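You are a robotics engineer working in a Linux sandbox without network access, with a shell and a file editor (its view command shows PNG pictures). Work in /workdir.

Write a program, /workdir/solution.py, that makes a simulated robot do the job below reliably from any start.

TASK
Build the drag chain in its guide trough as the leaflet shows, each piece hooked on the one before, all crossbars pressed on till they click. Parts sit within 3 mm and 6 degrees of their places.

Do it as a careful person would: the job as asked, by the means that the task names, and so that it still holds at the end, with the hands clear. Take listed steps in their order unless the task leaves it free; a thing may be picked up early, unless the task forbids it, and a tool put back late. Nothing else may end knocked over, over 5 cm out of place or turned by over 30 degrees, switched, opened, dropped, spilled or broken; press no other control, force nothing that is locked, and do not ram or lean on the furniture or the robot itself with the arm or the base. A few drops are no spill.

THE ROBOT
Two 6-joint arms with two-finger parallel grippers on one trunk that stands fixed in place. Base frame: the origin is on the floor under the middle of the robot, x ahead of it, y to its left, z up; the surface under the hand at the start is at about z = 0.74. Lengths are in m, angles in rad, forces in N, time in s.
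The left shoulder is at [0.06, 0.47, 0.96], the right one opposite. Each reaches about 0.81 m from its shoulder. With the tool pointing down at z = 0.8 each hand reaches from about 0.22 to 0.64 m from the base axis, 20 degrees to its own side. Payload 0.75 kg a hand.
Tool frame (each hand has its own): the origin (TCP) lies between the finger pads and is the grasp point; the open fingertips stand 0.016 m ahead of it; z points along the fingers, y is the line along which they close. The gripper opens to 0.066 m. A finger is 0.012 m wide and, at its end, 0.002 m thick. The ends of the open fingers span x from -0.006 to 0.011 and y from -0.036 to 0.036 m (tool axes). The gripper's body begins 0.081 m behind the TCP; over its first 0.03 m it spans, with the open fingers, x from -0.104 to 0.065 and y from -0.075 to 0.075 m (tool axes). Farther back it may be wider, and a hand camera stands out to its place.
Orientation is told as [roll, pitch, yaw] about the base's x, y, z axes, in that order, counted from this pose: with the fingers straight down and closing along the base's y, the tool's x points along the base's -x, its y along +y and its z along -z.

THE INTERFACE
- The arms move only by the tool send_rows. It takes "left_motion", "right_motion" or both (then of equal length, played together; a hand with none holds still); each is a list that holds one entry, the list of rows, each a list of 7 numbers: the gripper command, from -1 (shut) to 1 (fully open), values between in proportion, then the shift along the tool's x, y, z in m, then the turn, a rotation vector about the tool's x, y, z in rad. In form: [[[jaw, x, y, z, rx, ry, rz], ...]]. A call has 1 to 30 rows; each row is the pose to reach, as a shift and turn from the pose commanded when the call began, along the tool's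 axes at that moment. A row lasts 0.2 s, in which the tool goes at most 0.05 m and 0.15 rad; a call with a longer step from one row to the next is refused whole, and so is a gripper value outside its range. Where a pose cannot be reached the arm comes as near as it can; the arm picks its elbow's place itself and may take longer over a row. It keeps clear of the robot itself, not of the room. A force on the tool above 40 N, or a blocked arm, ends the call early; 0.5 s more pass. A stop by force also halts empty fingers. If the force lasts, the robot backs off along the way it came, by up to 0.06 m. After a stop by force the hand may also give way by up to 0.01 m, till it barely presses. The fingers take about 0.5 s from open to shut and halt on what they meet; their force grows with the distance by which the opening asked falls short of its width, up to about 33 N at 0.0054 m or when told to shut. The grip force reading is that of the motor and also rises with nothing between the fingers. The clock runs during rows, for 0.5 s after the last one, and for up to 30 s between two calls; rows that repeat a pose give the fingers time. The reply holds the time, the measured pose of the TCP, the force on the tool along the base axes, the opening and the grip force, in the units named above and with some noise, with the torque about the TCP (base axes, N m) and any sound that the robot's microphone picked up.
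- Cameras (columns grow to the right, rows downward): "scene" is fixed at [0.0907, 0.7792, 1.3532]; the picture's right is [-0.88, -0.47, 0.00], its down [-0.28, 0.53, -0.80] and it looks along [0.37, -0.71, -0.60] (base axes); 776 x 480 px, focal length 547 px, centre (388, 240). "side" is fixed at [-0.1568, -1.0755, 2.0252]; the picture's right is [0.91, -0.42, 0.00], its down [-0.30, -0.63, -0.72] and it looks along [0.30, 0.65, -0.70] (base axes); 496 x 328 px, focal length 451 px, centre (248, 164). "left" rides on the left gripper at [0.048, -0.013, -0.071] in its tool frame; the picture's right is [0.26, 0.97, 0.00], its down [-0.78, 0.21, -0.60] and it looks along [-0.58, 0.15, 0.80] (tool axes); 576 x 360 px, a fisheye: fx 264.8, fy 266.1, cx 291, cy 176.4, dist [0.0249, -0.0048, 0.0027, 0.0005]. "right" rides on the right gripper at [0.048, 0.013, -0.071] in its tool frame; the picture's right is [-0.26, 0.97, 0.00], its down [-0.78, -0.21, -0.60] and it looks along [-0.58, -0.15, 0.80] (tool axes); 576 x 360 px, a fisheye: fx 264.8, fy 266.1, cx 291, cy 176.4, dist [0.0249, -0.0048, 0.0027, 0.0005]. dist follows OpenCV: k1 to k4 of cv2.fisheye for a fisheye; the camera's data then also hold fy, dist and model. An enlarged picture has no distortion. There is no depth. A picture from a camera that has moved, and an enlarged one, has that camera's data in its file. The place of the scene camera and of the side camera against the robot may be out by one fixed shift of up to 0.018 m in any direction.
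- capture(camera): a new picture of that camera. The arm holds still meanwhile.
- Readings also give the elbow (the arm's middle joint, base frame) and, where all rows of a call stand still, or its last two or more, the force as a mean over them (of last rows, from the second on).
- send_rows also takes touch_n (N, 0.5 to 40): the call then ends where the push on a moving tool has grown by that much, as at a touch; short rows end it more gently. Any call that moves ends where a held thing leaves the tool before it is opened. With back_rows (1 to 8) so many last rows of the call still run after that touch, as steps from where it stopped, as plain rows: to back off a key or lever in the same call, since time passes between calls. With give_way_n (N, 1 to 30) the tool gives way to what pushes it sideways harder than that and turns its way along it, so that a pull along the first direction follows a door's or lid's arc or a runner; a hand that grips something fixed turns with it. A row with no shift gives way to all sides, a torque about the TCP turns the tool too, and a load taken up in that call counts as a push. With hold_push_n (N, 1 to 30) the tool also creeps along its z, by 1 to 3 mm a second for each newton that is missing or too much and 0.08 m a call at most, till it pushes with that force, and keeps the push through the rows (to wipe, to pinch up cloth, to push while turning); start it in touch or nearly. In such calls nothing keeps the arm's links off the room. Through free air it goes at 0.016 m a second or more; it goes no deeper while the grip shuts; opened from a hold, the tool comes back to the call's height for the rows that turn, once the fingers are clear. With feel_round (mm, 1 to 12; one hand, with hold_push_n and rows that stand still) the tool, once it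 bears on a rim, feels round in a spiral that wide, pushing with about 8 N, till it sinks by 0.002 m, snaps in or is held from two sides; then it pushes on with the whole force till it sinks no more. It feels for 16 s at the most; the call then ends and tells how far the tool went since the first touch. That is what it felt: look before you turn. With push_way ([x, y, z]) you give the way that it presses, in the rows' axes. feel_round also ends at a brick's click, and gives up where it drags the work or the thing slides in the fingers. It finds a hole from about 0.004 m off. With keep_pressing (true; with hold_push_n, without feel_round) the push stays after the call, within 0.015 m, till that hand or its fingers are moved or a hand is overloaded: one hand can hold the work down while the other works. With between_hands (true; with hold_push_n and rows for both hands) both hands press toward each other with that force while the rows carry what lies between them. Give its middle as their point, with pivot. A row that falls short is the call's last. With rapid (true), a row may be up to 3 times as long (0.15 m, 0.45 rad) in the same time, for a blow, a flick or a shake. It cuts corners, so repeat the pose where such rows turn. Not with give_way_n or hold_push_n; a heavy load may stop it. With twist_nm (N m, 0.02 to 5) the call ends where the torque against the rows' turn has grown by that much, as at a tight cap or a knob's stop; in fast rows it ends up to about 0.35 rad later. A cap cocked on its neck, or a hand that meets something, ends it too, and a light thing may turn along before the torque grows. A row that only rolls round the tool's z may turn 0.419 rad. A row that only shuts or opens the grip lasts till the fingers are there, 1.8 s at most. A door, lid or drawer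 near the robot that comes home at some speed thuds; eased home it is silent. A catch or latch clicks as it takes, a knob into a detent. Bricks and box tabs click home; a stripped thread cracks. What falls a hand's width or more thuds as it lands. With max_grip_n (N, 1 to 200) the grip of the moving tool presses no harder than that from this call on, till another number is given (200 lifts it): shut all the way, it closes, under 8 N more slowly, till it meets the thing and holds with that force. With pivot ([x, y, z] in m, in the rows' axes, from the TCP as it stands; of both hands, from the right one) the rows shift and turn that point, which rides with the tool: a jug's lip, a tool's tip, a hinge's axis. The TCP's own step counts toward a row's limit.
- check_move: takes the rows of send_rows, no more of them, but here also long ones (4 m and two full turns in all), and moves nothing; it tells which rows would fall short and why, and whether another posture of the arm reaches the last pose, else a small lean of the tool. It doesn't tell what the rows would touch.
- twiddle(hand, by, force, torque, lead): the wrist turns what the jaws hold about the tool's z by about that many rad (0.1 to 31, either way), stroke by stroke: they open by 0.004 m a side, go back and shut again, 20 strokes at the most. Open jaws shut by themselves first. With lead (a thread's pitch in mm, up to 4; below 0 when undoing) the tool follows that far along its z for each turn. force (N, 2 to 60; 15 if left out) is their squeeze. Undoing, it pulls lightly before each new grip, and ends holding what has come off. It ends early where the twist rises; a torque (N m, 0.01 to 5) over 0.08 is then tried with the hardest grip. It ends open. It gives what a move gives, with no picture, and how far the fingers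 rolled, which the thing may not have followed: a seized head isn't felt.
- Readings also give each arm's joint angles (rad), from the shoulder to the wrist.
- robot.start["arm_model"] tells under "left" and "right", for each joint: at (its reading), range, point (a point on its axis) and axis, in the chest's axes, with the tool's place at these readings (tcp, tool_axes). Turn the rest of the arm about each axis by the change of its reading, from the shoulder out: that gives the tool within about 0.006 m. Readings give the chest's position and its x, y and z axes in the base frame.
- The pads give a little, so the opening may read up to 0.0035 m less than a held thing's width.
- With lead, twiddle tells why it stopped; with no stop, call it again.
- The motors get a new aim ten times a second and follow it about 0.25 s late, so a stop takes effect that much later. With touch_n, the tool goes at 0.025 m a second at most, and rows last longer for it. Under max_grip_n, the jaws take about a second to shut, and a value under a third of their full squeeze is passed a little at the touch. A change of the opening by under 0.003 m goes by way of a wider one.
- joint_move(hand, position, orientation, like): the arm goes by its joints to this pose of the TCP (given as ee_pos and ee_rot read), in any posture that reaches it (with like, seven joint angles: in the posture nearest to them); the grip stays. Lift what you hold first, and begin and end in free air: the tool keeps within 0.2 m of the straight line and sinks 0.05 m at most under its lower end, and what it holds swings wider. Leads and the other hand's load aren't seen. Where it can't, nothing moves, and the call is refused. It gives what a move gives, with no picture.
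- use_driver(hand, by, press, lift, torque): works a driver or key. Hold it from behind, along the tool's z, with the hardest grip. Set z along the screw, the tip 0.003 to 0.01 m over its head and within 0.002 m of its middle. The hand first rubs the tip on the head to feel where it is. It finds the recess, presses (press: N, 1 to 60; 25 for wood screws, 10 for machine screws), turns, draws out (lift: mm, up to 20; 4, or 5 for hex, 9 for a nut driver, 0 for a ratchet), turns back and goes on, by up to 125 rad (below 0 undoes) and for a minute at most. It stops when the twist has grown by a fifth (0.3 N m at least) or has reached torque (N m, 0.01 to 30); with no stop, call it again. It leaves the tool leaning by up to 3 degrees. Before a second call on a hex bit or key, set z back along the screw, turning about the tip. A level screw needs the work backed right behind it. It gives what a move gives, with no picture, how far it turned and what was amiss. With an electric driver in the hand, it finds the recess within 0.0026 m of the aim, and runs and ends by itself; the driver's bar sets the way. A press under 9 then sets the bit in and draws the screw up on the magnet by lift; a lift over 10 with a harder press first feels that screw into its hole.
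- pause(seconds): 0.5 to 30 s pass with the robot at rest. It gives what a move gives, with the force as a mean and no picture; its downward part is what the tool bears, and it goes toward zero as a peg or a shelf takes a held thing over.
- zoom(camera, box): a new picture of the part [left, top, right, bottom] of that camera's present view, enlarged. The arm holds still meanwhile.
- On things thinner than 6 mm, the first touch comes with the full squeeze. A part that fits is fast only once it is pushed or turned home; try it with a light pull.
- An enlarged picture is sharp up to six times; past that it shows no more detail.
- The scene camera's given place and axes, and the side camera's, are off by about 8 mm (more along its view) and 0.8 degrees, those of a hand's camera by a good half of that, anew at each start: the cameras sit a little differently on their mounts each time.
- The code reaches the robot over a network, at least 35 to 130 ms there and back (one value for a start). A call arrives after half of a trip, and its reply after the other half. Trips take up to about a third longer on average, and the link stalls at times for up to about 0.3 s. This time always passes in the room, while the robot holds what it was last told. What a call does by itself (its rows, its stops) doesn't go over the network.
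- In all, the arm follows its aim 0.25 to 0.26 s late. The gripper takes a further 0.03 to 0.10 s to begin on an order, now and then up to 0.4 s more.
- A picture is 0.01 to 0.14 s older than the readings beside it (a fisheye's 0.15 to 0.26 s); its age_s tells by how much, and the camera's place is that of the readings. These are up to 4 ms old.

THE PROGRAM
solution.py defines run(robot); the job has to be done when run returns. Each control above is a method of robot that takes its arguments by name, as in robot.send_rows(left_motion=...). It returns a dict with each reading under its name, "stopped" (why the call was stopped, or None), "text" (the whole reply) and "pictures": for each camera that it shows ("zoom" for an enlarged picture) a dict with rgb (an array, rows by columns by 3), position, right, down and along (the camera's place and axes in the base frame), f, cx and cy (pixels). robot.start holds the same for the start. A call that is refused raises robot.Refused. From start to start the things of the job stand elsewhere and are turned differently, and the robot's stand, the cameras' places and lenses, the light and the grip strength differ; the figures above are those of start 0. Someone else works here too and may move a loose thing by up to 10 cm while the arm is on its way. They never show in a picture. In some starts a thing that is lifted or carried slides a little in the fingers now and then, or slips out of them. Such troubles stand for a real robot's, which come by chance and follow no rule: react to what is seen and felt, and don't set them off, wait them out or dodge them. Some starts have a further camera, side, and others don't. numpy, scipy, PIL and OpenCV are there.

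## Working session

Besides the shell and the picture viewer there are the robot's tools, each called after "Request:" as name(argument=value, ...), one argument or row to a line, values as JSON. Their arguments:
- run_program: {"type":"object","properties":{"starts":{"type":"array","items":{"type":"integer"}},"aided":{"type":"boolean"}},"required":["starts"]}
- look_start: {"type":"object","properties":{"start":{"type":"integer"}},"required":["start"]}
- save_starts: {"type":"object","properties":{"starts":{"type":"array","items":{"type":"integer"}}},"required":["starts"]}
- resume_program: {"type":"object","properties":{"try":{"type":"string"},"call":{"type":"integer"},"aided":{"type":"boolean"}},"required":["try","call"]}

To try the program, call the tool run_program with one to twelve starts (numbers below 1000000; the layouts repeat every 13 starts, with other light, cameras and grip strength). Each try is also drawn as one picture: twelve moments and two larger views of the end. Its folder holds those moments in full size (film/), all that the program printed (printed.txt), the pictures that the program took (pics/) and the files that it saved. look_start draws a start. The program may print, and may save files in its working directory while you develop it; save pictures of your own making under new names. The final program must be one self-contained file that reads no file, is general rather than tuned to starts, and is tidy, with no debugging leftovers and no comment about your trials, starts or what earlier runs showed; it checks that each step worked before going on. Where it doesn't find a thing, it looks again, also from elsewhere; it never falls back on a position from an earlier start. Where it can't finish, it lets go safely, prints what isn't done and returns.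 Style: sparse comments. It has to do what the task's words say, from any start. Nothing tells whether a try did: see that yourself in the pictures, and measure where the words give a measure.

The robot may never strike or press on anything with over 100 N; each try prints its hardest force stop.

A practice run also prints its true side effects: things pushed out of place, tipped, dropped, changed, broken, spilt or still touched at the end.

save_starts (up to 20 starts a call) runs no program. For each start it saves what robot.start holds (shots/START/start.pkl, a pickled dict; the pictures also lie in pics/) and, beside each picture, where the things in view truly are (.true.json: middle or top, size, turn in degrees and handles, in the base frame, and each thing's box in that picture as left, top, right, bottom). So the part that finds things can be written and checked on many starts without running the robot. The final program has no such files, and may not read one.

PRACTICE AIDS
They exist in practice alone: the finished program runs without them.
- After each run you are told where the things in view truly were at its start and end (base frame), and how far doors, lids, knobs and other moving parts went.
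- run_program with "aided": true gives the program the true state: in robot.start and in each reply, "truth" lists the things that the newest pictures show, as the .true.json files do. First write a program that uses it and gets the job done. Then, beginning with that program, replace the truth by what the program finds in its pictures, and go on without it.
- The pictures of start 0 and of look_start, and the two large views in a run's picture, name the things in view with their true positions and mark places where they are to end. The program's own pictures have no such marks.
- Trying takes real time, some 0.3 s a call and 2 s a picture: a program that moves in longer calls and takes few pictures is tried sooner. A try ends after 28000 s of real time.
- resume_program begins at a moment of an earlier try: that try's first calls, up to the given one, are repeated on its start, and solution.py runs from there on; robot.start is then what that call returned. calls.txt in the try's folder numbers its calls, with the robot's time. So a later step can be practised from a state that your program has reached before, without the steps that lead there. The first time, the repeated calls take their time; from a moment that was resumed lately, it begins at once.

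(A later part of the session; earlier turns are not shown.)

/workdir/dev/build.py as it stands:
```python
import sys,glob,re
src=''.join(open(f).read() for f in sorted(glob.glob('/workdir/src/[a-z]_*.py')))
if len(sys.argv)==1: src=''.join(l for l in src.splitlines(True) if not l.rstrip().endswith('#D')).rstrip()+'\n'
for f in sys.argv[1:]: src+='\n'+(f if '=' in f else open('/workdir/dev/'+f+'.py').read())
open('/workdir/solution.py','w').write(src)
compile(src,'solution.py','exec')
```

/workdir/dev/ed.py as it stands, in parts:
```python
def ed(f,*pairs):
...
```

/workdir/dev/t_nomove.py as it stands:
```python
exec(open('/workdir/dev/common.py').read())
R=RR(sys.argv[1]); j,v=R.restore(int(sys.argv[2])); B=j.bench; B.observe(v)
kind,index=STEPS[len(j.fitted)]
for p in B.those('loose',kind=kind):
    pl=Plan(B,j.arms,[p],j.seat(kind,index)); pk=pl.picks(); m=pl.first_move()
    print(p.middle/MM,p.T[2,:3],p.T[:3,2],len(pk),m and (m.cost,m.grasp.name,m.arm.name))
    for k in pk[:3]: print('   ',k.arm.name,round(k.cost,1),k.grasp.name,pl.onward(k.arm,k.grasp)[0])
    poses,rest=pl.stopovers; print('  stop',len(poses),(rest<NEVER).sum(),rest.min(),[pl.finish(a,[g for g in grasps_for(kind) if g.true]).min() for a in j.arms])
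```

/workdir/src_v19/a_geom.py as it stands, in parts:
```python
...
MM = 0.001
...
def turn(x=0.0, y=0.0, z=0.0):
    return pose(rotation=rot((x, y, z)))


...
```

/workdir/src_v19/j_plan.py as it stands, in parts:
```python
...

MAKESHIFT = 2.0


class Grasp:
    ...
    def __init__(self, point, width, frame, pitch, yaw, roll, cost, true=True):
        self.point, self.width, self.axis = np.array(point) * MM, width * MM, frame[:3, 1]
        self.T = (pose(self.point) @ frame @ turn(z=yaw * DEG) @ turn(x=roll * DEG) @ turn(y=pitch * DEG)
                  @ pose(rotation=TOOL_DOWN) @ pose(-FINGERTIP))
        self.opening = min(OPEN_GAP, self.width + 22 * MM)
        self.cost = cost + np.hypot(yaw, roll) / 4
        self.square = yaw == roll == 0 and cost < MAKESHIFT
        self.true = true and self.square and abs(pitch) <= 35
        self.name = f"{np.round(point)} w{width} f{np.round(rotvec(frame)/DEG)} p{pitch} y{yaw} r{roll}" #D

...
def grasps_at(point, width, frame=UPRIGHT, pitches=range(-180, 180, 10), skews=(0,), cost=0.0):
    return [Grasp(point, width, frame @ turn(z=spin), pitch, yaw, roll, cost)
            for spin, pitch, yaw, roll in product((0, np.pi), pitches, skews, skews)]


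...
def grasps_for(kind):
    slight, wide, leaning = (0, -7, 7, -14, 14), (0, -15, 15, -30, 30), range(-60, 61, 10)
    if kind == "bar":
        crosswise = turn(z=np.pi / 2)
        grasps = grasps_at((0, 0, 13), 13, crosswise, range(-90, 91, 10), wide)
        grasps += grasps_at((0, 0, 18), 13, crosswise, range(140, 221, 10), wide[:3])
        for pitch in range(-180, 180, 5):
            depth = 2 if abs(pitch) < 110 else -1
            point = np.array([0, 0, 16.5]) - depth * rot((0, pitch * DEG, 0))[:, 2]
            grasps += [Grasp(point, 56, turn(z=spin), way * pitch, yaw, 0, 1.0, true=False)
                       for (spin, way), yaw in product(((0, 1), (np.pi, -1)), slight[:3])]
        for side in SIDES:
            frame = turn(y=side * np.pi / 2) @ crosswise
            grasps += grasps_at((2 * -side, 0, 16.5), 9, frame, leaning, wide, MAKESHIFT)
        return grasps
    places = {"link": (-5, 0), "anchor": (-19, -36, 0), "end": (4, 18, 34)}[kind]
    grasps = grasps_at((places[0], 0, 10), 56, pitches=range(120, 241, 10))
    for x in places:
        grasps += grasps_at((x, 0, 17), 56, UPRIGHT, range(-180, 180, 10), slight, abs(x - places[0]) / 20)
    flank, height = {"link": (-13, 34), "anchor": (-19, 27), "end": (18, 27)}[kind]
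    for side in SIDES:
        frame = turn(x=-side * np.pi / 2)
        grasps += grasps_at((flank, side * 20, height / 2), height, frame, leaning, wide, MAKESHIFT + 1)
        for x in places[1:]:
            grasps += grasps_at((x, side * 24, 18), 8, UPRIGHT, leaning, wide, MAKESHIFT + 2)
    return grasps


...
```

```bash
cd /workdir; python3 - <<'E'
exec(open('/workdir/dev/ed.py').read())
ed('j_plan.py',
'''MAKESHIFT = 2.0
''','''MAKESHIFT, LAST_RESORT = 2.0, 10.0
''',
'''self.width + 22 * MM)''','''self.width + (22 if cost < LAST_RESORT else 12) * MM)''',
'''            grasps += grasps_at((2 * -side, 0, 16.5), 9, frame, leaning, wide, MAKESHIFT)
''','''            grasps += grasps_at((2 * -side, 0, 16.5), 9, frame, leaning, wide, MAKESHIFT)
        for y, (width, roll) in product((-21, 0, 21), ((13, 0), (9, np.pi / 2))):
            frame = turn(y=roll) @ crosswise
            grasps += grasps_at((0, y, 16.5), width, frame, range(-180, 180, 20), (0, -20, 20), LAST_RESORT)
''')
E
time python3 dev/t_nomove.py 22_163 618 | tail -5; python3 dev/t_nomove.py 22_160 1087;  python3 dev/t_nomove.py 22_160 931; python3 dev/t_nomove.py 22_161 865; sed -n 40,116p src/c_models.py | grep -n -i -A12 "def.*bar"
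```

```text
[487.63  34.94 784.44] [0.25 0.84 0.49] [-0.64 -0.6   0.49] 132 (np.float64(18.81567012309113), '[ 0. 21. 16.] w13 f[ 0.  0. 90.] p40 y0 r0', 'left')
    left 10.2 [ 0. 21. 16.] w13 f[ -0.  -0. -90.] p-60 y0 r0 9.718654859766387
    left 10.2 [ 0. 21. 16.] w13 f[ 0.  0. 90.] p60 y0 r0 10.968654859766387
    left 10.7 [ 0. 21. 16.] w13 f[ 0.  0. 90.] p80 y0 r0 1005.7186548597664
  stop 606 473 5.718654859766387 [np.float64(1.9642946475208176), np.float64(3.301921170795359)]
[487.54 207.64 773.72] [-0. -0. -1.] [-0.  0. -1.] 0 None
  stop 914 634 4.111108484334574 [np.float64(20.455448373941017), np.float64(0.6666640398901295)]
[487.48 207.59 773.3 ] [ 0. -0. -1.] [ 0.  0. -1.] 0 None
  stop 916 632 4.111108481509448 [np.float64(17.827552840639758), np.float64(0.6666640370650035)]
[615.25  80.7  763.01] [-0.    0.05 -1.  ] [ 0.05  0.01 -1.  ] 9 None
    left 15.5 [ 1.  0. 16.] w56 f[0. 0. 0.] p130 y-7 r0 1024.1004232010703
    left 15.6 [ 1.  0. 16.] w56 f[0. 0. 0.] p135 y-7 r0 1023.4681591375189
    left 18.0 [ 1.  0. 16.] w56 f[  0.   0. 180.] p-140 y-7 r0 1022.8847237425636
  stop 898 0 1004.0694445807569 [np.float64(1500.0), np.float64(1500.0)]
[ 492.12 -111.9   787.46] [0.7  0.71 0.03] [-0.11  0.99  0.03] 201 (np.float64(20.789932893679705), '[-2.  0. 16.] w9 f[-69.  69. -69.] p-40 y15 r15', 'right')
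    right 2.0 [-2.  0. 16.] w9 f[-69.  69. -69.] p-40 y0 r0 1003.277777980219
    right 2.3 [-2.  0. 16.] w9 f[69. 69. 69.] p30 y0 r0 1003.277777980219
    right 2.3 [-2.  0. 16.] w9 f[-69.  69. -69.] p-30 y0 r0 1003.277777980219
  stop 606 501 3.277777980218935 [np.float64(1500.0), np.float64(0.16666686910782347)]
[ 374.23 -320.55  758.64] [-1.   -0.    0.02] [ 0.49 -0.87  0.02] 362 None
    right 1.0 [ 2.  0. 16.] w56 f[0. 0. 0.] p-85 y0 r0 1010.3238151185028
    right 1.1 [ 2.  0. 16.] w56 f[0. 0. 0.] p-80 y0 r0 1010.5311936316753
    right 1.1 [ 2.  0. 16.] w56 f[  0.   0. 180.] p80 y0 r0 1010.5311936316753
  stop 596 0 1004.0694445807569 [np.float64(1500.0), np.float64(1500.0)]
25:def make_bar():
26-    shape = Shape(0.8)
27-    shape.box((-6.5, 6.5), (-28, 28), (12, 21), bevel=0.9)
28-    for side in SIDES:
29-        leg = [(15, 0), (16.8, 0), (19.15, 2.8), (19.15, 13), (15, 13)]
30-        shape.prism([(side * y, z) for y, z in leg], 0, -6.5, 6.5, bevel=0.1)
31-    return shape.done()
32-
33-
34-def make_trough():
35-    shape = Shape(5.0)
36-    shape.box((-228, 228), (-34.4, 34.4), (0, 6))
37-    for side in SIDES:
real	0m5.095s
user	0m4.538s
sys	0m0.253s
```

```bash
cd /workdir; grep -n "LAST_RESORT" src/j_plan.py; cat src/g_arm.py
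```

```text
3:MAKESHIFT, LAST_RESORT = 2.0, 10.0
13:        self.opening = min(OPEN_GAP, self.width + (22 if cost < LAST_RESORT else 12) * MM)
56:            grasps += grasps_at((0, y, 16.5), width, frame, range(-180, 180, 20), (0, -20, 20), LAST_RESORT)
# ---------------------------------------------------------------- arms

TABLE_Z = 0.74
BOARD_Z = TABLE_Z + BOARD_THICKNESS
TRAVEL_Z = BOARD_Z + 68 * MM
SLIP_ROOM = 22 * MM
OPEN_GAP = 66 * MM
ZOOM_BOX = [141, 0, 441, 250]
ROW_SHIFT, ROW_TURN, ROWS_PER_CALL = 0.04, 0.13, 22
JOINT_PLAY = np.array([0.002, 0.0145, 0.0045, 0.0035, 0.003, 0.0015])
WANDER = deviations(0.8 * MM, 0.2 * DEG)


class Mishap(Exception):
    """A part was dropped, or the arm met something."""


class Arm:
    """Moves one arm in true coordinates. A joint trails its aim by its play, which is made up for."""

    def __init__(self, robot, name, estimate):
        self.robot, self.name, self.estimate = robot, name, estimate
        self.linkage = Linkage(robot.start["arm_model"][name], np.array(robot.start["chest position"]))
        self.side = np.sign(self.linkage.shoulder[1])
        self.errors = np.zeros(24)
        self.slot = estimate.enrol(self, np.r_[np.full(6, 0.04), deviations(0.01, 0.01),
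                                               deviations(2 * MM, 0.006), WANDER])
        self.lag = np.zeros(6)
        self.clicks = 0
        self.jaw = 1.0
        self.held = self.grip = self.grasp = None
        self.room_ahead = np.ones_like
        self.camera = self.told_camera = None
        self.note(robot.start)
        self.last_seen_from = self.q

    def note(self, reply):
        rotation = Rotation.from_euler("xyz", reply[self.name + "_ee_rot"]).as_matrix() @ TOOL_DOWN
        self.read = pose(reply[self.name + "_ee_pos"], rotation)
        self.gap = reply[self.name + "_finger_gap"]
        self.force = np.array(reply.get(self.name + "_mean force", reply[self.name + "_wrist_force"]))
        self.q = self.linkage.solve(self.read)

    def picture(self):
        view = View(self.robot.zoom(camera=self.name, box=ZOOM_BOX)["pictures"]["zoom"])
        if self.camera is None:
            self.camera = self.told_camera = inv(self.read) @ view.told
        view.arm, view.gap = self, self.gap
        view.q = self.linkage.solve(view.told @ inv(self.told_camera))
        view.block([(make_fingers(self.gap), inv(self.camera), 0.7 * MM)])
        return view

    def wander(self, q):
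        """What the error model misses changes from one posture to the next."""
        keep = np.exp(-norm(q - self.last_seen_from) - 0.02)
        self.last_seen_from = q
        self.errors[18:] *= keep
        self.estimate.loosen(slice(self.slot.stop - 6, self.slot.stop), WANDER * np.sqrt(1 - keep ** 2), keep)

    def absorb(self, step):
        self.errors += step

    def mounts(self):
        """The true arm is the ideal one with shifted joint zeros, between these two small offsets."""
        shoulder = pose(self.linkage.shoulder)
        return (nudged(shoulder, self.errors[6:12]) @ inv(shoulder),
                nudged(np.eye(4), self.errors[12:18] + self.errors[18:]))

    def place(self, q):
        stand, flange = self.mounts()
        return stand @ self.linkage.forward(q + self.errors[:6])[0] @ flange

    def joints(self, T):
        stand, flange = self.mounts()
        return self.linkage.solve(inv(stand) @ T @ inv(flange)) - self.errors[:6]

    def freedom(self, T):
        q = self.joints(T)
        x, _, z = np.moveaxis(carry(T, PALM_WAKE), -1, 0)
        clear = ((x > STAND_FRONT) | (z > STAND_TOP)).all(-1)
        return np.minimum(self.linkage.freedom(q), self.linkage.freedom(q + self.errors[:6])) * clear

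    @property
    def tool(self):
        return self.place(self.q)

    def sensitivity(self, q):
        T, J = self.linkage.forward(q + self.errors[:6])
        return np.c_[J, lever(T[:3, 3] - self.linkage.shoulder), both(T), both(T)]

    def send(self, aims):
        """Plays joint aims as rows."""
        back = inv(self.linkage.forward(self.q + self.lag)[0])
        steps = [back @ self.linkage.forward(aim)[0] for aim in aims]
        rows = [[float(v) for v in (self.jaw, *step[:3, 3], *rotvec(step))] for step in steps]
        self.play_rows(rows, aims[-1])

    def play_rows(self, rows, aim):
        reply = self.robot.send_rows(**{self.name + "_motion": [rows]})
        self.note(reply)
        self.lag = np.clip(aim - self.q, -JOINT_PLAY, JOINT_PLAY) * (not reply["stopped"])
        heard = str(reply.get("heard"))
        self.clicks += heard.count("snap") + heard.count("click") - heard.count("pop")
        if self.held is not None and self.gap < MM:
            self.held.put(self.tool @ self.grip, ASKEW, "lost")
            self.held.tumbled, self.held = True, None
            raise Mishap
        if reply["stopped"]:
            raise Mishap

    def follow(self, path):
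        """Goes through these joint angles, in as many calls as it takes."""
        path = list(path) + [path[-1]] * 2
        while path:
            aims, last, lag = [self.q + self.lag], self.q, self.lag
            while path and len(aims) < ROWS_PER_CALL:
                q = path.pop(0)
                moving = np.abs(q - last) > 2e-4
                lag = np.where(moving, np.sign(q - last) * JOINT_PLAY, lag)
                last = np.where(moving, q, last)
                step = self.linkage.forward(q)[1] @ (q + lag - aims[-1])
                count = int(max(norm(step[:3]) / ROW_SHIFT, norm(step[3:]) / ROW_TURN) / 1.1) + 1
                aims += list(np.linspace(aims[-1], q + lag, count + 1)[1:])
            self.send(aims[1:])

    def line(self, goal):
        """Goes straight to a pose."""
        start = self.tool
        step = offset(goal, start)
        count = int(max(norm(step[:3]) / (15 * MM), norm(step[3:]) / ROW_TURN)) + 1
        self.follow([self.joints(nudged(start, step * (i + 1) / count)) for i in range(count)])

    def outline(self):
        """Points of the hand and of its load, should that slide, in the tool frame."""
        if self.held is None:
            return HAND
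        return np.vstack([HAND, apply(shift(z=SLIP_ROOM) @ self.grip, self.held.shape.corners)])

    def travel(self, goal):
        """Goes to a pose by the joints, over everything on the table and clear of the leaflet."""
        outline = self.outline()

        def raised(T):
            x, _, z = apply(T, outline).T
            floor = np.interp(x, (STAND_FRONT, STAND_FRONT + 0.03), (STAND_TOP + 0.01, TRAVEL_Z))
            T = shift(z=max(0.0, (floor - z).max())) @ T
            return shift(x=np.clip(self.room_ahead(apply(T, outline)).min(), -0.08, 0)) @ T

        start = self.tool
        ends = self.joints(raised(start)), self.joints(raised(goal))
        poses = [start] + [raised(self.place(q)) for q in np.linspace(*ends, 30)] + [goal]
        steps = np.array([offset(b, a) for a, b in zip(poses, poses[1:])])
        rows = np.r_[0, np.cumsum(np.maximum(norm(steps[:, :3]) / ROW_SHIFT, norm(steps[:, 3:]) / ROW_TURN))]
        ramp = np.arange(1, rows[-1] + 4)
        ramp = np.cumsum(np.minimum(np.minimum(ramp, ramp[::-1]), 3))
        joints = self.joints(np.array(poses))
        self.follow(np.array([np.interp(ramp / ramp[-1] * rows[-1], rows, j) for j in joints.T]).T)
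        if self.force[2] > 12:
            raise Mishap

    def push(self, shifts):
        """Shifts the aim by these offsets in turn, without turning it."""
        rows = [[self.jaw, *map(float, step @ self.tool[:3, :3]), 0.0, 0.0, 0.0] for step in np.array(shifts)]
        aim = self.linkage.solve(pose(shifts[-1]) @ self.linkage.forward(self.q + self.lag)[0])
        self.play_rows(rows, aim)

    def draw_back(self):
        self.push(np.outer([4, 10, 20, 35, 50, 55, 55], -self.tool[:3, 2]) * MM)

    def set_jaw(self, gap):
        self.jaw = float(2 * min(gap / OPEN_GAP, 1) - 1)

    def squeeze(self, gap):
        self.set_jaw(gap)
        self.push(np.zeros((3, 3)))

    def miss(self, goal, point):
        return apply(goal, point) - apply(self.tool, point)

    def steer(self, goal, point, tolerance):
        """Trims a point of the tool to its goal; the tolerance is along, across and up. Gives up at a touch."""
        across = unit(goal[:3, 1] * (1, 1, 0))
        axes = np.array([np.cross(across, UP), across, UP])
        free = self.force
        for _ in range(8):
            miss = axes @ self.miss(goal, point)
            off = np.abs(miss) > np.array(tolerance) * MM
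            if not off.any() or self.force[2] - free[2] > 7 or norm(self.force - free) > 18:
                break
            step = (0.7 * miss + 0.3 * MM * np.sign(miss) * off) @ axes
            step *= min(1, 10 * MM / norm(step))
            self.push([step / 2, step, step])
        return norm(self.miss(goal, point))
```

```bash
cd /workdir; rm -rf src_v20; cp -r src src_v20; python3 dev/build.py hook; grep -c TESTDROP solution.py
```

```text
0
```

Request:
run_program(
  starts=[169,170,171,172,174,175,176,177,178,179,180,181],
)

```text
start 169: the program ran to its end; ended at 939 s after 604 calls; force stops 0; side effects: none; picture: runs/023_start169/film.png
truly, at the start (base frame, m): blue anchor bracket middle [0.542, 0.108, 0.767], turned -53.0 degrees; orange end bracket middle [0.544, -0.024, 0.767], turned -86.0 degrees; loose chain link middle [0.318, 0.312, 0.767], turned 50.0 degrees; loose chain link middle [0.448, 0.332, 0.767], turned -41.0 degrees; loose chain link middle [0.561, 0.397, 0.767], turned -126.0 degrees; loose chain link middle [0.309, -0.367, 0.764], turned -179.0 degrees; loose chain link middle [0.34, -0.186, 0.767], turned -176.0 degrees; loose chain link middle [0.467, -0.295, 0.767], turned 42.0 degrees; white crossbar middle [0.364, 0.193, 0.76], turned -164.0 degrees; white crossbar middle [0.362, 0.451, 0.75], turned -49.0 degrees; white crossbar middle [0.329, -0.088, 0.76], turned -98.0 degrees; white crossbar middle [0.274, 0.2, 0.76], turned -21.0 degrees; white crossbar middle [0.574, -0.189, 0.755], turned -93.0 degrees; white crossbar middle [0.607, -0.256, 0.747], turned -178.0 degrees; guide trough middle [0.432, 0.035, 0.76], turned -90.0 degrees; chain kit board middle [0.42, 0.035, 0.745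], turned -90.0 degrees
truly, at the end (base frame, m): blue anchor bracket middle [0.432, 0.208, 0.773], turned -90.0 degrees; orange end bracket middle [0.431, -0.144, 0.773], turned -90.0 degrees; loose chain link middle [0.432, 0.057, 0.773], turned -91.0 degrees; loose chain link middle [0.432, 0.156, 0.773], turned -91.0 degrees; loose chain link middle [0.432, 0.107, 0.773], turned -91.0 degrees; loose chain link middle [0.431, -0.093, 0.773], turned -90.0 degrees; loose chain link middle [0.431, -0.043, 0.773], turned -90.0 degrees; loose chain link middle [0.431, 0.007, 0.773], turned -91.0 degrees; white crossbar middle [0.432, 0.107, 0.782], turned -91.0 degrees; white crossbar middle [0.432, 0.057, 0.782], turned 89.0 degrees; white crossbar middle [0.431, 0.007, 0.782], turned 89.0 degrees; white crossbar middle [0.432, 0.156, 0.782], turned -91.0 degrees; white crossbar middle [0.431, -0.043, 0.782], turned -90.0 degrees; white crossbar middle [0.431, -0.093, 0.782], turned 89.0 degrees; green wiping cloth middle [0.408, 0.618, 0.759], its own corners [[0.383, 0.687, 0.741], [0.32, 0.607, 0.759], [0.358, 0.58, 0.759], [0.471, 0.7, 0.741]], 28% lying open; short black tube middle [0.539, -0.58, 0.802], turned -90.0 degrees
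The chain is built and every crossbar has clicked.

start 170: the program ran to its end; ended at 951 s after 576 calls; force stops 0; side effects: none; picture: runs/023_start170/film.png
truly, at the start (base frame, m): blue anchor bracket middle [0.606, 0.098, 0.767], turned 9.0 degrees; orange end bracket middle [0.582, -0.055, 0.767], turned -92.0 degrees; loose chain link middle [0.338, 0.403, 0.767], turned -14.0 degrees; loose chain link middle [0.47, 0.329, 0.767], turned 14.0 degrees; loose chain link middle [0.617, 0.383, 0.767], turned -113.0 degrees; loose chain link middle [0.371, -0.219, 0.767], turned 143.0 degrees; loose chain link middle [0.559, -0.388, 0.762], turned 64.0 degrees; loose chain link middle [0.627, -0.268, 0.767], turned 164.0 degrees; white crossbar middle [0.383, 0.257, 0.76], turned 11.0 degrees; white crossbar middle [0.369, 0.193, 0.76], turned 59.0 degrees; white crossbar middle [0.559, 0.225, 0.76], turned -65.0 degrees; white crossbar middle [0.397, 0.11, 0.76], turned 61.0 degrees; white crossbar middle [0.625, -0.139, 0.755], turned -89.0 degrees; white crossbar middle [0.404, -0.132, 0.76], turned -54.0 degrees; guide trough middle [0.482, 0.035, 0.76], turned -90.0 degrees; chain kit board middle [0.47, 0.035, 0.745], turned -90.0 degrees
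truly, at the end (base frame, m): blue anchor bracket middle [0.481, 0.208, 0.773], turned -90.0 degrees; orange end bracket middle [0.481, -0.143, 0.773], turned -90.0 degrees; loose chain link middle [0.48, 0.106, 0.773], turned -90.0 degrees; loose chain link middle [0.48, 0.156, 0.773], turned -90.0 degrees; loose chain link middle [0.48, 0.056, 0.773], turned -90.0 degrees; loose chain link middle [0.481, -0.043, 0.773], turned -90.0 degrees; loose chain link middle [0.48, 0.006, 0.773], turned -90.0 degrees; loose chain link middle [0.48, -0.093, 0.773], turned -90.0 degrees; white crossbar middle [0.48, 0.006, 0.782], turned -89.0 degrees; white crossbar middle [0.48, 0.106, 0.782], turned -90.0 degrees; white crossbar middle [0.48, 0.056, 0.782], turned -90.0 degrees; white crossbar middle [0.48, 0.156, 0.782], turned -90.0 degrees; white crossbar middle [0.48, -0.093, 0.782], turned 90.0 degrees; white crossbar middle [0.481, -0.043, 0.782], turned 90.0 degrees; green wiping cloth middle [0.458, 0.618, 0.759], its own corners [[0.433, 0.687, 0.741], [0.37, 0.607, 0.759], [0.408, 0.58, 0.759], [0.521, 0.7, 0.741]], 28% lying open; short black tube middle [0.589, -0.58, 0.802], turned -90.0 degrees
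The chain is built and every crossbar has clicked.

start 171: the program ran to its end; ended at 1210 s after 706 calls; force stops 0; side effects: none; picture: runs/023_start171/film.png
truly, at the start (base frame, m): blue anchor bracket middle [0.632, 0.199, 0.765], turned 84.0 degrees; orange end bracket middle [0.601, -0.042, 0.767], turned -149.0 degrees; loose chain link middle [0.371, 0.479, 0.767], turned 113.0 degrees; loose chain link middle [0.477, 0.45, 0.767], turned -178.0 degrees; loose chain link middle [0.681, 0.377, 0.757], turned 144.0 degrees; loose chain link middle [0.649, -0.205, 0.762], turned -35.0 degrees; loose chain link middle [0.474, -0.2, 0.767], turned -156.0 degrees; loose chain link middle [0.578, -0.327, 0.763], turned 78.0 degrees; white crossbar middle [0.367, -0.11, 0.76], turned 146.0 degrees; white crossbar middle [0.307, 0.073, 0.75], turned 176.0 degrees; white crossbar middle [0.336, 0.302, 0.76], turned 40.0 degrees; white crossbar middle [0.365, 0.173, 0.76], turned -162.0 degrees; white crossbar middle [0.42, -0.076, 0.76], turned 163.0 degrees; white crossbar middle [0.351, -0.172, 0.76], turned 80.0 degrees; guide trough middle [0.482, 0.085, 0.76], turned -90.0 degrees; chain kit board middle [0.47, 0.085, 0.745], turned -90.0 degrees
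truly, at the end (base frame, m): blue anchor bracket middle [0.482, 0.259, 0.773], turned -90.0 degrees; orange end bracket middle [0.482, -0.092, 0.773], turned -90.0 degrees; loose chain link middle [0.482, 0.157, 0.773], turned -90.0 degrees; loose chain link middle [0.482, 0.207, 0.773], turned -90.0 degrees; loose chain link middle [0.482, 0.008, 0.773], turned -90.0 degrees; loose chain link middle [0.482, -0.042, 0.773], turned -90.0 degrees; loose chain link middle [0.482, 0.057, 0.773], turned -90.0 degrees; loose chain link middle [0.482, 0.107, 0.773], turned -90.0 degrees; white crossbar middle [0.482, 0.008, 0.782], turned -90.0 degrees; white crossbar middle [0.482, 0.107, 0.782], turned -90.0 degrees; white crossbar middle [0.482, 0.157, 0.782], turned -90.0 degrees; white crossbar middle [0.482, 0.207, 0.782], turned -89.0 degrees; white crossbar middle [0.482, -0.042, 0.782], turned 90.0 degrees; white crossbar middle [0.482, 0.057, 0.782], turned 90.0 degrees; short black tube middle [0.589, -0.53, 0.802], turned -90.0 degrees; green wiping cloth middle [0.458, 0.668, 0.759], its own corners [[0.433, 0.737, 0.741], [0.37, 0.657, 0.759], [0.408, 0.63, 0.759], [0.521, 0.75, 0.741]], 28% lying open
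The chain is built and every crossbar has clicked.

start 172: the program ran to its end; ended at 983 s after 614 calls; force stops 0; side effects: none; picture: runs/023_start172/film.png
truly, at the start (base frame, m): blue anchor bracket middle [0.611, 0.091, 0.767], turned 99.0 degrees; orange end bracket middle [0.61, -0.13, 0.767], turned -18.0 degrees; loose chain link middle [0.345, 0.31, 0.767], turned 153.0 degrees; loose chain link middle [0.387, 0.439, 0.764], turned -142.0 degrees; loose chain link middle [0.586, 0.376, 0.767], turned 79.0 degrees; loose chain link middle [0.427, -0.287, 0.767], turned 168.0 degrees; loose chain link middle [0.669, -0.238, 0.757], turned 115.0 degrees; loose chain link middle [0.593, -0.37, 0.764], turned 107.0 degrees; white crossbar middle [0.327, -0.025, 0.76], turned -137.0 degrees; white crossbar middle [0.593, 0.296, 0.76], turned -57.0 degrees; white crossbar middle [0.563, 0.161, 0.76], turned -98.0 degrees; white crossbar middle [0.378, 0.05, 0.76], turned -71.0 degrees; white crossbar middle [0.302, 0.057, 0.75], turned 172.0 degrees; white crossbar middle [0.329, -0.207, 0.76], turned 170.0 degrees; guide trough middle [0.482, 0.035, 0.76], turned -90.0 degrees; chain kit board middle [0.47, 0.035, 0.745], turned -90.0 degrees
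truly, at the end (base frame, m): blue anchor bracket middle [0.481, 0.208, 0.773], turned -90.0 degrees; orange end bracket middle [0.481, -0.144, 0.773], turned -90.0 degrees; loose chain link middle [0.481, 0.106, 0.773], turned -90.0 degrees; loose chain link middle [0.481, 0.056, 0.773], turned -90.0 degrees; loose chain link middle [0.481, 0.156, 0.773], turned -90.0 degrees; loose chain link middle [0.481, -0.044, 0.773], turned -90.0 degrees; loose chain link middle [0.481, -0.093, 0.773], turned -90.0 degrees; loose chain link middle [0.481, 0.006, 0.773], turned -90.0 degrees; white crossbar middle [0.481, 0.006, 0.782], turned -90.0 degrees; white crossbar middle [0.481, 0.106, 0.782], turned -90.0 degrees; white crossbar middle [0.481, 0.056, 0.782], turned -90.0 degrees; white crossbar middle [0.481, 0.156, 0.782], turned 90.0 degrees; white crossbar middle [0.481, -0.093, 0.782], turned 90.0 degrees; white crossbar middle [0.481, -0.044, 0.782], turned -90.0 degrees; green wiping cloth middle [0.458, 0.618, 0.759], its own corners [[0.433, 0.687, 0.741], [0.37, 0.607, 0.759], [0.408, 0.58, 0.759], [0.521, 0.7, 0.741]], 28% lying open; short black tube middle [0.589, -0.58, 0.802], turned -90.0 degrees
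The chain is built and every crossbar has clicked.

start 174: the program ran to its end; ended at 1019 s after 621 calls; force stops 0; side effects: none; picture: runs/023_start174/film.png
truly, at the start (base frame, m): blue anchor bracket middle [0.324, -0.076, 0.767], turned 1.0 degrees; orange end bracket middle [0.6, -0.112, 0.767], turned -77.0 degrees; loose chain link middle [0.336, 0.201, 0.767], turned 6.0 degrees; loose chain link middle [0.335, 0.313, 0.767], turned -14.0 degrees; loose chain link middle [0.627, 0.263, 0.767], turned -140.0 degrees; loose chain link middle [0.341, -0.316, 0.767], turned -169.0 degrees; loose chain link middle [0.348, -0.426, 0.767], turned -145.0 degrees; loose chain link middle [0.55, -0.478, 0.762], turned -54.0 degrees; white crossbar middle [0.302, -0.216, 0.75], turned 17.0 degrees; white crossbar middle [0.516, 0.244, 0.76], turned -168.0 degrees; white crossbar middle [0.402, -0.138, 0.76], turned 4.0 degrees; white crossbar middle [0.296, 0.089, 0.75], turned -174.0 degrees; white crossbar middle [0.602, -0.206, 0.76], turned -118.0 degrees; white crossbar middle [0.447, -0.472, 0.747], turned -89.0 degrees; guide trough middle [0.482, -0.065, 0.76], turned -90.0 degrees; chain kit board middle [0.47, -0.065, 0.745], turned -90.0 degrees
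truly, at the end (base frame, m): blue anchor bracket middle [0.481, 0.108, 0.773], turned -90.0 degrees; orange end bracket middle [0.481, -0.242, 0.773], turned -90.0 degrees; loose chain link middle [0.48, 0.057, 0.773], turned -90.0 degrees; loose chain link middle [0.481, -0.142, 0.773], turned -90.0 degrees; loose chain link middle [0.481, -0.192, 0.773], turned -90.0 degrees; loose chain link middle [0.48, -0.042, 0.773], turned -90.0 degrees; loose chain link middle [0.481, -0.092, 0.773], turned -90.0 degrees; loose chain link middle [0.48, 0.007, 0.773], turned -90.0 degrees; white crossbar middle [0.481, -0.092, 0.782], turned 90.0 degrees; white crossbar middle [0.48, 0.057, 0.782], turned -90.0 degrees; white crossbar middle [0.48, -0.042, 0.782], turned -90.0 degrees; white crossbar middle [0.48, 0.007, 0.782], turned 90.0 degrees; white crossbar middle [0.481, -0.142, 0.782], turned -90.0 degrees; white crossbar middle [0.481, -0.192, 0.782], turned -90.0 degrees; green wiping cloth middle [0.458, 0.518, 0.759], its own corners [[0.433, 0.587, 0.741], [0.37, 0.507, 0.759], [0.408, 0.48, 0.759], [0.521, 0.6, 0.741]], 28% lying open; short black tube middle [0.589, -0.68, 0.802], turned -90.0 degrees
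The chain is built and every crossbar has clicked.

start 175: the program ran to its end; ended at 1008 s after 604 calls; force stops 0; side effects: none; picture: runs/023_start175/film.png
truly, at the start (base frame, m): blue anchor bracket middle [0.532, -0.024, 0.767], turned -87.0 degrees; orange end bracket middle [0.559, -0.118, 0.767], turned -175.0 degrees; loose chain link middle [0.301, 0.152, 0.767], turned 159.0 degrees; loose chain link middle [0.425, 0.2, 0.767], turned -95.0 degrees; loose chain link middle [0.557, 0.233, 0.767], turned -27.0 degrees; loose chain link middle [0.301, -0.458, 0.767], turned -7.0 degrees; loose chain link middle [0.282, -0.29, 0.767], turned -82.0 degrees; loose chain link middle [0.587, -0.438, 0.764], turned -8.0 degrees; white crossbar middle [0.42, 0.28, 0.755], turned -124.0 degrees; white crossbar middle [0.501, 0.065, 0.76], turned -12.0 degrees; white crossbar middle [0.316, -0.002, 0.76], turned -25.0 degrees; white crossbar middle [0.509, -0.364, 0.76], turned -11.0 degrees; white crossbar middle [0.376, -0.235, 0.76], turned -176.0 degrees; white crossbar middle [0.37, -0.468, 0.76], turned 10.0 degrees; guide trough middle [0.432, -0.115, 0.76], turned -90.0 degrees; chain kit board middle [0.42, -0.115, 0.745], turned -90.0 degrees
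truly, at the end (base frame, m): blue anchor bracket middle [0.43, 0.058, 0.773], turned -90.0 degrees; orange end bracket middle [0.43, -0.292, 0.773], turned -90.0 degrees; loose chain link middle [0.43, -0.242, 0.773], turned -90.0 degrees; loose chain link middle [0.431, 0.006, 0.773], turned -90.0 degrees; loose chain link middle [0.43, -0.192, 0.773], turned -90.0 degrees; loose chain link middle [0.431, -0.043, 0.773], turned -90.0 degrees; loose chain link middle [0.431, -0.143, 0.773], turned -90.0 degrees; loose chain link middle [0.431, -0.093, 0.773], turned -90.0 degrees; white crossbar middle [0.431, 0.006, 0.782], turned 90.0 degrees; white crossbar middle [0.43, -0.242, 0.782], turned 90.0 degrees; white crossbar middle [0.431, -0.043, 0.782], turned 89.0 degrees; white crossbar middle [0.431, -0.093, 0.782], turned 90.0 degrees; white crossbar middle [0.43, -0.192, 0.782], turned -90.0 degrees; white crossbar middle [0.431, -0.143, 0.782], turned 89.0 degrees; green wiping cloth middle [0.408, 0.468, 0.759], its own corners [[0.383, 0.537, 0.741], [0.32, 0.457, 0.759], [0.358, 0.43, 0.759], [0.471, 0.55, 0.741]], 28% lying open; yellow wiping cloth middle [0.642, 0.464, 0.756], its own corners [[0.552, 0.446, 0.752], [0.587, 0.372, 0.741], [0.685, 0.382, 0.742], [0.669, 0.564, 0.741]], 36% lying open
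The chain is built and every crossbar has clicked.

start 176: the program ran to its end; ended at 957 s after 572 calls; force stops 0; side effects: none; picture: runs/023_start176/film.png
truly, at the start (base frame, m): blue anchor bracket middle [0.591, 0.23, 0.767], turned -113.0 degrees; orange end bracket middle [0.595, -0.016, 0.767], turned -134.0 degrees; loose chain link middle [0.377, 0.431, 0.766], turned 119.0 degrees; loose chain link middle [0.464, 0.393, 0.767], turned -90.0 degrees; loose chain link middle [0.546, 0.43, 0.766], turned 75.0 degrees; loose chain link middle [0.334, -0.255, 0.767], turned 44.0 degrees; loose chain link middle [0.451, -0.363, 0.765], turned -103.0 degrees; loose chain link middle [0.599, -0.369, 0.764], turned -6.0 degrees; white crossbar middle [0.346, -0.034, 0.76], turned -100.0 degrees; white crossbar middle [0.32, 0.103, 0.755], turned -80.0 degrees; white crossbar middle [0.367, 0.233, 0.76], turned -15.0 degrees; white crossbar middle [0.419, -0.153, 0.76], turned -19.0 degrees; white crossbar middle [0.599, -0.161, 0.76], turned -136.0 degrees; white crossbar middle [0.321, 0.215, 0.76], turned -3.0 degrees; guide trough middle [0.482, 0.035, 0.76], turned -90.0 degrees; chain kit board middle [0.47, 0.035, 0.745], turned -90.0 degrees
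truly, at the end (base frame, m): blue anchor bracket middle [0.481, 0.208, 0.773], turned -90.0 degrees; orange end bracket middle [0.481, -0.144, 0.773], turned -90.0 degrees; loose chain link middle [0.481, 0.156, 0.773], turned -90.0 degrees; loose chain link middle [0.481, 0.056, 0.773], turned -90.0 degrees; loose chain link middle [0.481, 0.106, 0.773], turned -90.0 degrees; loose chain link middle [0.481, 0.006, 0.773], turned -90.0 degrees; loose chain link middle [0.481, -0.044, 0.773], turned -90.0 degrees; loose chain link middle [0.481, -0.094, 0.773], turned -90.0 degrees; white crossbar middle [0.481, 0.006, 0.782], turned -90.0 degrees; white crossbar middle [0.481, 0.056, 0.782], turned 90.0 degrees; white crossbar middle [0.481, 0.156, 0.782], turned 90.0 degrees; white crossbar middle [0.481, -0.044, 0.782], turned -90.0 degrees; white crossbar middle [0.481, -0.094, 0.782], turned 90.0 degrees; white crossbar middle [0.481, 0.106, 0.782], turned 90.0 degrees; green wiping cloth middle [0.458, 0.618, 0.759], its own corners [[0.433, 0.687, 0.741], [0.37, 0.607, 0.759], [0.408, 0.58, 0.759], [0.521, 0.7, 0.741]], 28% lying open; short black tube middle [0.589, -0.58, 0.802], turned -90.0 degrees
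The chain is built and every crossbar has clicked.

start 177: the program ran to its end; ended at 1041 s after 637 calls; force stops 0; side effects: none; picture: runs/023_start177/film.png
truly, at the start (base frame, m): blue anchor bracket middle [0.328, 0.158, 0.767], turned 96.0 degrees; orange end bracket middle [0.611, -0.174, 0.767], turned 77.0 degrees; loose chain link middle [0.596, 0.126, 0.767], turned -19.0 degrees; loose chain link middle [0.58, -0.022, 0.767], turned -32.0 degrees; loose chain link middle [0.639, 0.24, 0.764], turned -163.0 degrees; loose chain link middle [0.363, -0.444, 0.767], turned -78.0 degrees; loose chain link middle [0.521, -0.449, 0.767], turned 156.0 degrees; loose chain link middle [0.656, -0.372, 0.76], turned -23.0 degrees; white crossbar middle [0.395, 0.33, 0.755], turned -67.0 degrees; white crossbar middle [0.537, 0.225, 0.76], turned -165.0 degrees; white crossbar middle [0.4, 0.116, 0.76], turned 0.0 degrees; white crossbar middle [0.402, -0.232, 0.76], turned -115.0 degrees; white crossbar middle [0.492, -0.349, 0.76], turned -161.0 degrees; white crossbar middle [0.355, -0.289, 0.76], turned -116.0 degrees; guide trough middle [0.482, -0.065, 0.76], turned -90.0 degrees; chain kit board middle [0.47, -0.065, 0.745], turned -90.0 degrees
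truly, at the end (base frame, m): blue anchor bracket middle [0.481, 0.107, 0.773], turned -90.0 degrees; orange end bracket middle [0.481, -0.243, 0.773], turned -90.0 degrees; loose chain link middle [0.48, 0.005, 0.773], turned -90.0 degrees; loose chain link middle [0.48, 0.056, 0.773], turned -90.0 degrees; loose chain link middle [0.48, -0.194, 0.773], turned -90.0 degrees; loose chain link middle [0.481, -0.094, 0.773], turned -90.0 degrees; loose chain link middle [0.481, -0.045, 0.773], turned -90.0 degrees; loose chain link middle [0.481, -0.144, 0.773], turned -90.0 degrees; white crossbar middle [0.48, 0.056, 0.782], turned -91.0 degrees; white crossbar middle [0.48, 0.005, 0.782], turned -90.0 degrees; white crossbar middle [0.48, -0.194, 0.782], turned 90.0 degrees; white crossbar middle [0.481, -0.094, 0.782], turned 90.0 degrees; white crossbar middle [0.481, -0.044, 0.782], turned 90.0 degrees; white crossbar middle [0.481, -0.144, 0.782], turned -90.0 degrees; green wiping cloth middle [0.458, 0.518, 0.759], its own corners [[0.433, 0.587, 0.741], [0.37, 0.507, 0.759], [0.408, 0.48, 0.759], [0.521, 0.6, 0.741]], 28% lying open; short black tube middle [0.589, -0.68, 0.802], turned -90.0 degrees
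The chain is built and every crossbar has clicked.

start 178: the program ran to its end; ended at 5926 s after 2111 calls; force stops 1, the hardest at 40 N; side effects: dc bar2 on the floor; dc link5 on the floor; picture: runs/023_start178/film.png
truly, at the start (base frame, m): blue anchor bracket middle [0.583, 0.098, 0.767], turned 122.0 degrees; orange end bracket middle [0.591, -0.141, 0.767], turned -57.0 degrees; loose chain link middle [0.376, 0.451, 0.763], turned -43.0 degrees; loose chain link middle [0.477, 0.388, 0.767], turned -91.0 degrees; loose chain link middle [0.577, 0.281, 0.767], turned -114.0 degrees; loose chain link middle [0.329, -0.213, 0.767], turned -82.0 degrees; loose chain link middle [0.665, -0.308, 0.757], turned -90.0 degrees; loose chain link middle [0.467, -0.33, 0.767], turned 56.0 degrees; white crossbar middle [0.305, 0.172, 0.755], turned 27.0 degrees; white crossbar middle [0.304, 0.289, 0.75], turned 11.0 degrees; white crossbar middle [0.368, -0.128, 0.76], turned -150.0 degrees; white crossbar middle [0.375, 0.11, 0.76], turned 98.0 degrees; white crossbar middle [0.298, -0.051, 0.747], turned -163.0 degrees; white crossbar middle [0.296, 0.044, 0.75], turned 166.0 degrees; guide trough middle [0.482, 0.035, 0.76], turned -90.0 degrees; chain kit board middle [0.47, 0.035, 0.745], turned -90.0 degrees
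truly, at the end (base frame, m): blue anchor bracket middle [0.44, 0.346, 0.787], turned 90.0 degrees; orange end bracket middle [0.331, -0.012, 0.767], turned 113.0 degrees; loose chain link middle [0.573, 0.363, 0.767], turned 30.0 degrees; loose chain link middle [0.44, 0.387, 0.783], turned 90.0 degrees; loose chain link middle [0.366, 0.151, 0.767], turned 90.0 degrees; loose chain link middle [0.37, -0.104, 0.767], turned 113.0 degrees; loose chain link middle [0.35, -0.058, 0.767], turned 113.0 degrees; loose chain link middle [0.389, 0.081, 0.017], turned -19.0 degrees; white crossbar middle [0.41, 0.037, 0.757], turned 29.0 degrees; white crossbar middle [0.573, 0.363, 0.776], turned 30.0 degrees; white crossbar middle [-0.221, 0.35, 0.01], turned 163.0 degrees; white crossbar middle [0.44, 0.393, 0.79], turned 90.0 degrees; white crossbar middle [0.297, -0.05, 0.747], turned -164.0 degrees; white crossbar middle [0.366, 0.151, 0.776], turned 90.0 degrees; green wiping cloth middle [0.458, 0.618, 0.759], its own corners [[0.432, 0.687, 0.741], [0.37, 0.607, 0.759], [0.408, 0.58, 0.759], [0.52, 0.701, 0.741]], 28% lying open; short black tube middle [0.589, -0.58, 0.802], turned -90.0 degrees
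Not done: the anchor bracket is not in its place; link 1 is not in its place; link 2 is not in its place; link 3 is not in its place; link 4 is not in its place; link 5 is not in its place; link 6 is not in its place; the end bracket is not in its place; crossbar 1 is not in its place; crossbar 2 is not in its place; crossbar 3 is not in its place; crossbar 4 is not in its place; crossbar 5 is not in its place; crossbar 6 is not in its place

start 179: the program ran to its end; ended at 1251 s after 732 calls; force stops 0; side effects: none; picture: runs/023_start179/film.png
truly, at the start (base frame, m): blue anchor bracket middle [0.591, 0.21, 0.767], turned -173.0 degrees; orange end bracket middle [0.633, 0.0, 0.765], turned 85.0 degrees; loose chain link middle [0.582, 0.313, 0.767], turned -10.0 degrees; loose chain link middle [0.386, 0.234, 0.767], turned 9.0 degrees; loose chain link middle [0.543, 0.436, 0.765], turned -60.0 degrees; loose chain link middle [0.381, -0.233, 0.767], turned 64.0 degrees; loose chain link middle [0.583, -0.163, 0.767], turned -81.0 degrees; loose chain link middle [0.48, -0.366, 0.764], turned 90.0 degrees; white crossbar middle [0.627, 0.136, 0.755], turned -68.0 degrees; white crossbar middle [0.318, 0.341, 0.76], turned -162.0 degrees; white crossbar middle [0.396, -0.091, 0.76], turned 129.0 degrees; white crossbar middle [0.381, -0.026, 0.76], turned -87.0 degrees; white crossbar middle [0.315, -0.374, 0.747], turned 74.0 degrees; white crossbar middle [0.315, -0.231, 0.757], turned -163.0 degrees; guide trough middle [0.482, 0.035, 0.76], turned -90.0 degrees; chain kit board middle [0.47, 0.035, 0.745], turned -90.0 degrees
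truly, at the end (base frame, m): blue anchor bracket middle [0.481, 0.209, 0.773], turned -90.0 degrees; orange end bracket middle [0.483, -0.142, 0.773], turned -89.0 degrees; loose chain link middle [0.482, 0.107, 0.773], turned -89.0 degrees; loose chain link middle [0.482, 0.158, 0.773], turned -89.0 degrees; loose chain link middle [0.482, 0.058, 0.773], turned -89.0 degrees; loose chain link middle [0.482, -0.042, 0.773], turned -89.0 degrees; loose chain link middle [0.482, -0.092, 0.773], turned -89.0 degrees; loose chain link middle [0.482, 0.008, 0.773], turned -90.0 degrees; white crossbar middle [0.482, -0.042, 0.782], turned -89.0 degrees; white crossbar middle [0.482, 0.158, 0.782], turned 91.0 degrees; white crossbar middle [0.482, 0.058, 0.782], turned -89.0 degrees; white crossbar middle [0.482, 0.107, 0.782], turned -89.0 degrees; white crossbar middle [0.482, 0.008, 0.782], turned 91.0 degrees; white crossbar middle [0.482, -0.092, 0.782], turned -89.0 degrees; green wiping cloth middle [0.458, 0.618, 0.759], its own corners [[0.432, 0.687, 0.741], [0.37, 0.607, 0.759], [0.408, 0.58, 0.759], [0.52, 0.701, 0.741]], 28% lying open; short black tube middle [0.589, -0.58, 0.802], turned -90.0 degrees
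The chain is built and every crossbar has clicked.

start 180: the program did not end by itself; ended at 53 s after 33 calls; force stops 0; side effects: none; picture: runs/023_start180/film.png
truly, at the start (base frame, m): blue anchor bracket middle [0.566, -0.048, 0.767], turned 90.0 degrees; orange end bracket middle [0.57, -0.167, 0.767], turned 81.0 degrees; loose chain link middle [0.344, 0.264, 0.767], turned 24.0 degrees; loose chain link middle [0.615, 0.165, 0.767], turned 37.0 degrees; loose chain link middle [0.539, 0.296, 0.763], turned 174.0 degrees; loose chain link middle [0.337, -0.419, 0.767], turned 30.0 degrees; loose chain link middle [0.494, -0.396, 0.767], turned 9.0 degrees; loose chain link middle [0.615, -0.44, 0.767], turned 43.0 degrees; white crossbar middle [0.327, -0.032, 0.76], turned -123.0 degrees; white crossbar middle [0.308, 0.054, 0.755], turned 56.0 degrees; white crossbar middle [0.327, -0.285, 0.76], turned -67.0 degrees; white crossbar middle [0.636, -0.318, 0.755], turned 35.0 degrees; white crossbar middle [0.4, -0.274, 0.76], turned 82.0 degrees; white crossbar middle [0.55, -0.323, 0.76], turned 29.0 degrees; guide trough middle [0.482, -0.115, 0.76], turned -90.0 degrees; chain kit board middle [0.47, -0.115, 0.745], turned -90.0 degrees
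truly, at the end (base frame, m): blue anchor bracket middle [0.566, -0.048, 0.767], turned 90.0 degrees; orange end bracket middle [0.57, -0.167, 0.767], turned 81.0 degrees; loose chain link middle [0.344, 0.264, 0.767], turned 24.0 degrees; loose chain link middle [0.615, 0.165, 0.767], turned 37.0 degrees; loose chain link middle [0.539, 0.296, 0.763], turned 174.0 degrees; loose chain link middle [0.337, -0.419, 0.767], turned 30.0 degrees; loose chain link middle [0.494, -0.396, 0.767], turned 9.0 degrees; loose chain link middle [0.615, -0.44, 0.767], turned 43.0 degrees; white crossbar middle [0.327, -0.032, 0.76], turned -123.0 degrees; white crossbar middle [0.308, 0.054, 0.755], turned 56.0 degrees; white crossbar middle [0.327, -0.285, 0.76], turned -67.0 degrees; white crossbar middle [0.636, -0.318, 0.755], turned 35.0 degrees; white crossbar middle [0.4, -0.274, 0.76], turned 82.0 degrees; white crossbar middle [0.55, -0.323, 0.76], turned 29.0 degrees; green wiping cloth middle [0.458, 0.468, 0.759], its own corners [[0.433, 0.537, 0.741], [0.37, 0.457, 0.759], [0.408, 0.43, 0.759], [0.521, 0.55, 0.741]], 28% lying open; yellow wiping cloth middle [0.692, 0.464, 0.756], its own corners [[0.602, 0.446, 0.752], [0.637, 0.372, 0.741], [0.735, 0.382, 0.742], [0.719, 0.564, 0.741]], 36% lying open

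start 181: the program ran to its end; ended at 1093 s after 665 calls; force stops 0; side effects: none; picture: runs/023_start181/film.png
truly, at the start (base frame, m): blue anchor bracket middle [0.58, -0.151, 0.767], turned 7.0 degrees; orange end bracket middle [0.606, -0.237, 0.767], turned -170.0 degrees; loose chain link middle [0.586, 0.099, 0.767], turned 87.0 degrees; loose chain link middle [0.483, 0.304, 0.767], turned 86.0 degrees; loose chain link middle [0.66, 0.254, 0.76], turned -58.0 degrees; loose chain link middle [0.435, -0.417, 0.767], turned -128.0 degrees; loose chain link middle [0.368, -0.271, 0.767], turned 134.0 degrees; loose chain link middle [0.639, -0.448, 0.764], turned 165.0 degrees; white crossbar middle [0.35, 0.301, 0.76], turned -179.0 degrees; white crossbar middle [0.391, 0.163, 0.76], turned -173.0 degrees; white crossbar middle [0.293, 0.114, 0.75], turned -174.0 degrees; white crossbar middle [0.384, -0.003, 0.76], turned 101.0 degrees; white crossbar middle [0.329, -0.136, 0.76], turned -132.0 degrees; white crossbar middle [0.314, -0.187, 0.755], turned -102.0 degrees; guide trough middle [0.482, -0.065, 0.76], turned -90.0 degrees; chain kit board middle [0.47, -0.065, 0.745], turned -90.0 degrees
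truly, at the end (base frame, m): blue anchor bracket middle [0.483, 0.11, 0.773], turned -90.0 degrees; orange end bracket middle [0.485, -0.242, 0.773], turned -90.0 degrees; loose chain link middle [0.485, -0.191, 0.773], turned -90.0 degrees; loose chain link middle [0.483, 0.058, 0.773], turned -90.0 degrees; loose chain link middle [0.485, -0.142, 0.773], turned -90.0 degrees; loose chain link middle [0.484, -0.092, 0.773], turned -90.0 degrees; loose chain link middle [0.484, -0.042, 0.773], turned -90.0 degrees; loose chain link middle [0.484, 0.008, 0.773], turned -90.0 degrees; white crossbar middle [0.484, 0.008, 0.782], turned 90.0 degrees; white crossbar middle [0.483, 0.058, 0.782], turned 90.0 degrees; white crossbar middle [0.485, -0.191, 0.782], turned 90.0 degrees; white crossbar middle [0.484, -0.092, 0.782], turned 90.0 degrees; white crossbar middle [0.485, -0.142, 0.782], turned -90.0 degrees; white crossbar middle [0.484, -0.042, 0.782], turned 90.0 degrees; green wiping cloth middle [0.458, 0.518, 0.759], its own corners [[0.433, 0.587, 0.741], [0.37, 0.507, 0.759], [0.408, 0.48, 0.759], [0.521, 0.6, 0.741]], 28% lying open; short black tube middle [0.589, -0.68, 0.802], turned -90.0 degrees
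The chain is built and every crossbar has clicked.
```

```bash
cd /workdir; ls -la runs/023_start180 | head -12; cat runs/023_start180/printed.txt | tail -15 | cut -c1-200; tail -5 runs/023_start180/notes.txt; tail -3 runs/023_start180/calls.txt | cut -c1-200; ls -la --time-style=full-iso runs/023_start17[89]/calls.txt runs/023_start18[01]/calls.txt
```

```text
total 1564
drwxr-xr-x  4 agent agent    4096 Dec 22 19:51 .
drwxr-xr-x 88 agent agent    4096 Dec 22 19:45 ..
-rw-r--r--  1 agent agent     567 Jan  1  1970 calls.txt
drwxr-xr-x  2 agent agent    4096 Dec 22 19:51 film
-rw-r--r--  1 agent agent 1476203 Jan  1  1970 film.png
-rw-r--r--  1 agent agent     635 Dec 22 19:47 notes.txt
drwxr-xr-x  2 agent agent    4096 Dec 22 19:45 pics
-rw-r--r--  1 agent agent       0 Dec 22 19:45 printed.txt
-rw-r--r--  1 agent agent   97182 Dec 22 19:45 solution.py
[33] found bar [325.9 -284.3 760.5] 0.84
[33] found link [615.5 -439.2 767.1] 0.72
[33] found link [538.3 298.6 765.0] 0.64
[33] found link [614.6 167.8 767.7] 0.65
[33] found link [342.0 266.4 767.2] 0.61
31 50.3 s zoom
32 53.1 s send_rows
33 53.1 s zoom
-rw-r--r-- 1 agent agent 45221 1970-01-01 00:00:00.000000000 +0000 runs/023_start178/calls.txt
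-rw-r--r-- 1 agent agent 15285 1970-01-01 00:00:00.000000000 +0000 runs/023_start179/calls.txt
-rw-r--r-- 1 agent agent   567 1970-01-01 00:00:00.000000000 +0000 runs/023_start180/calls.txt
-rw-r--r-- 1 agent agent 13816 1970-01-01 00:00:00.000000000 +0000 runs/023_start181/calls.txt
```

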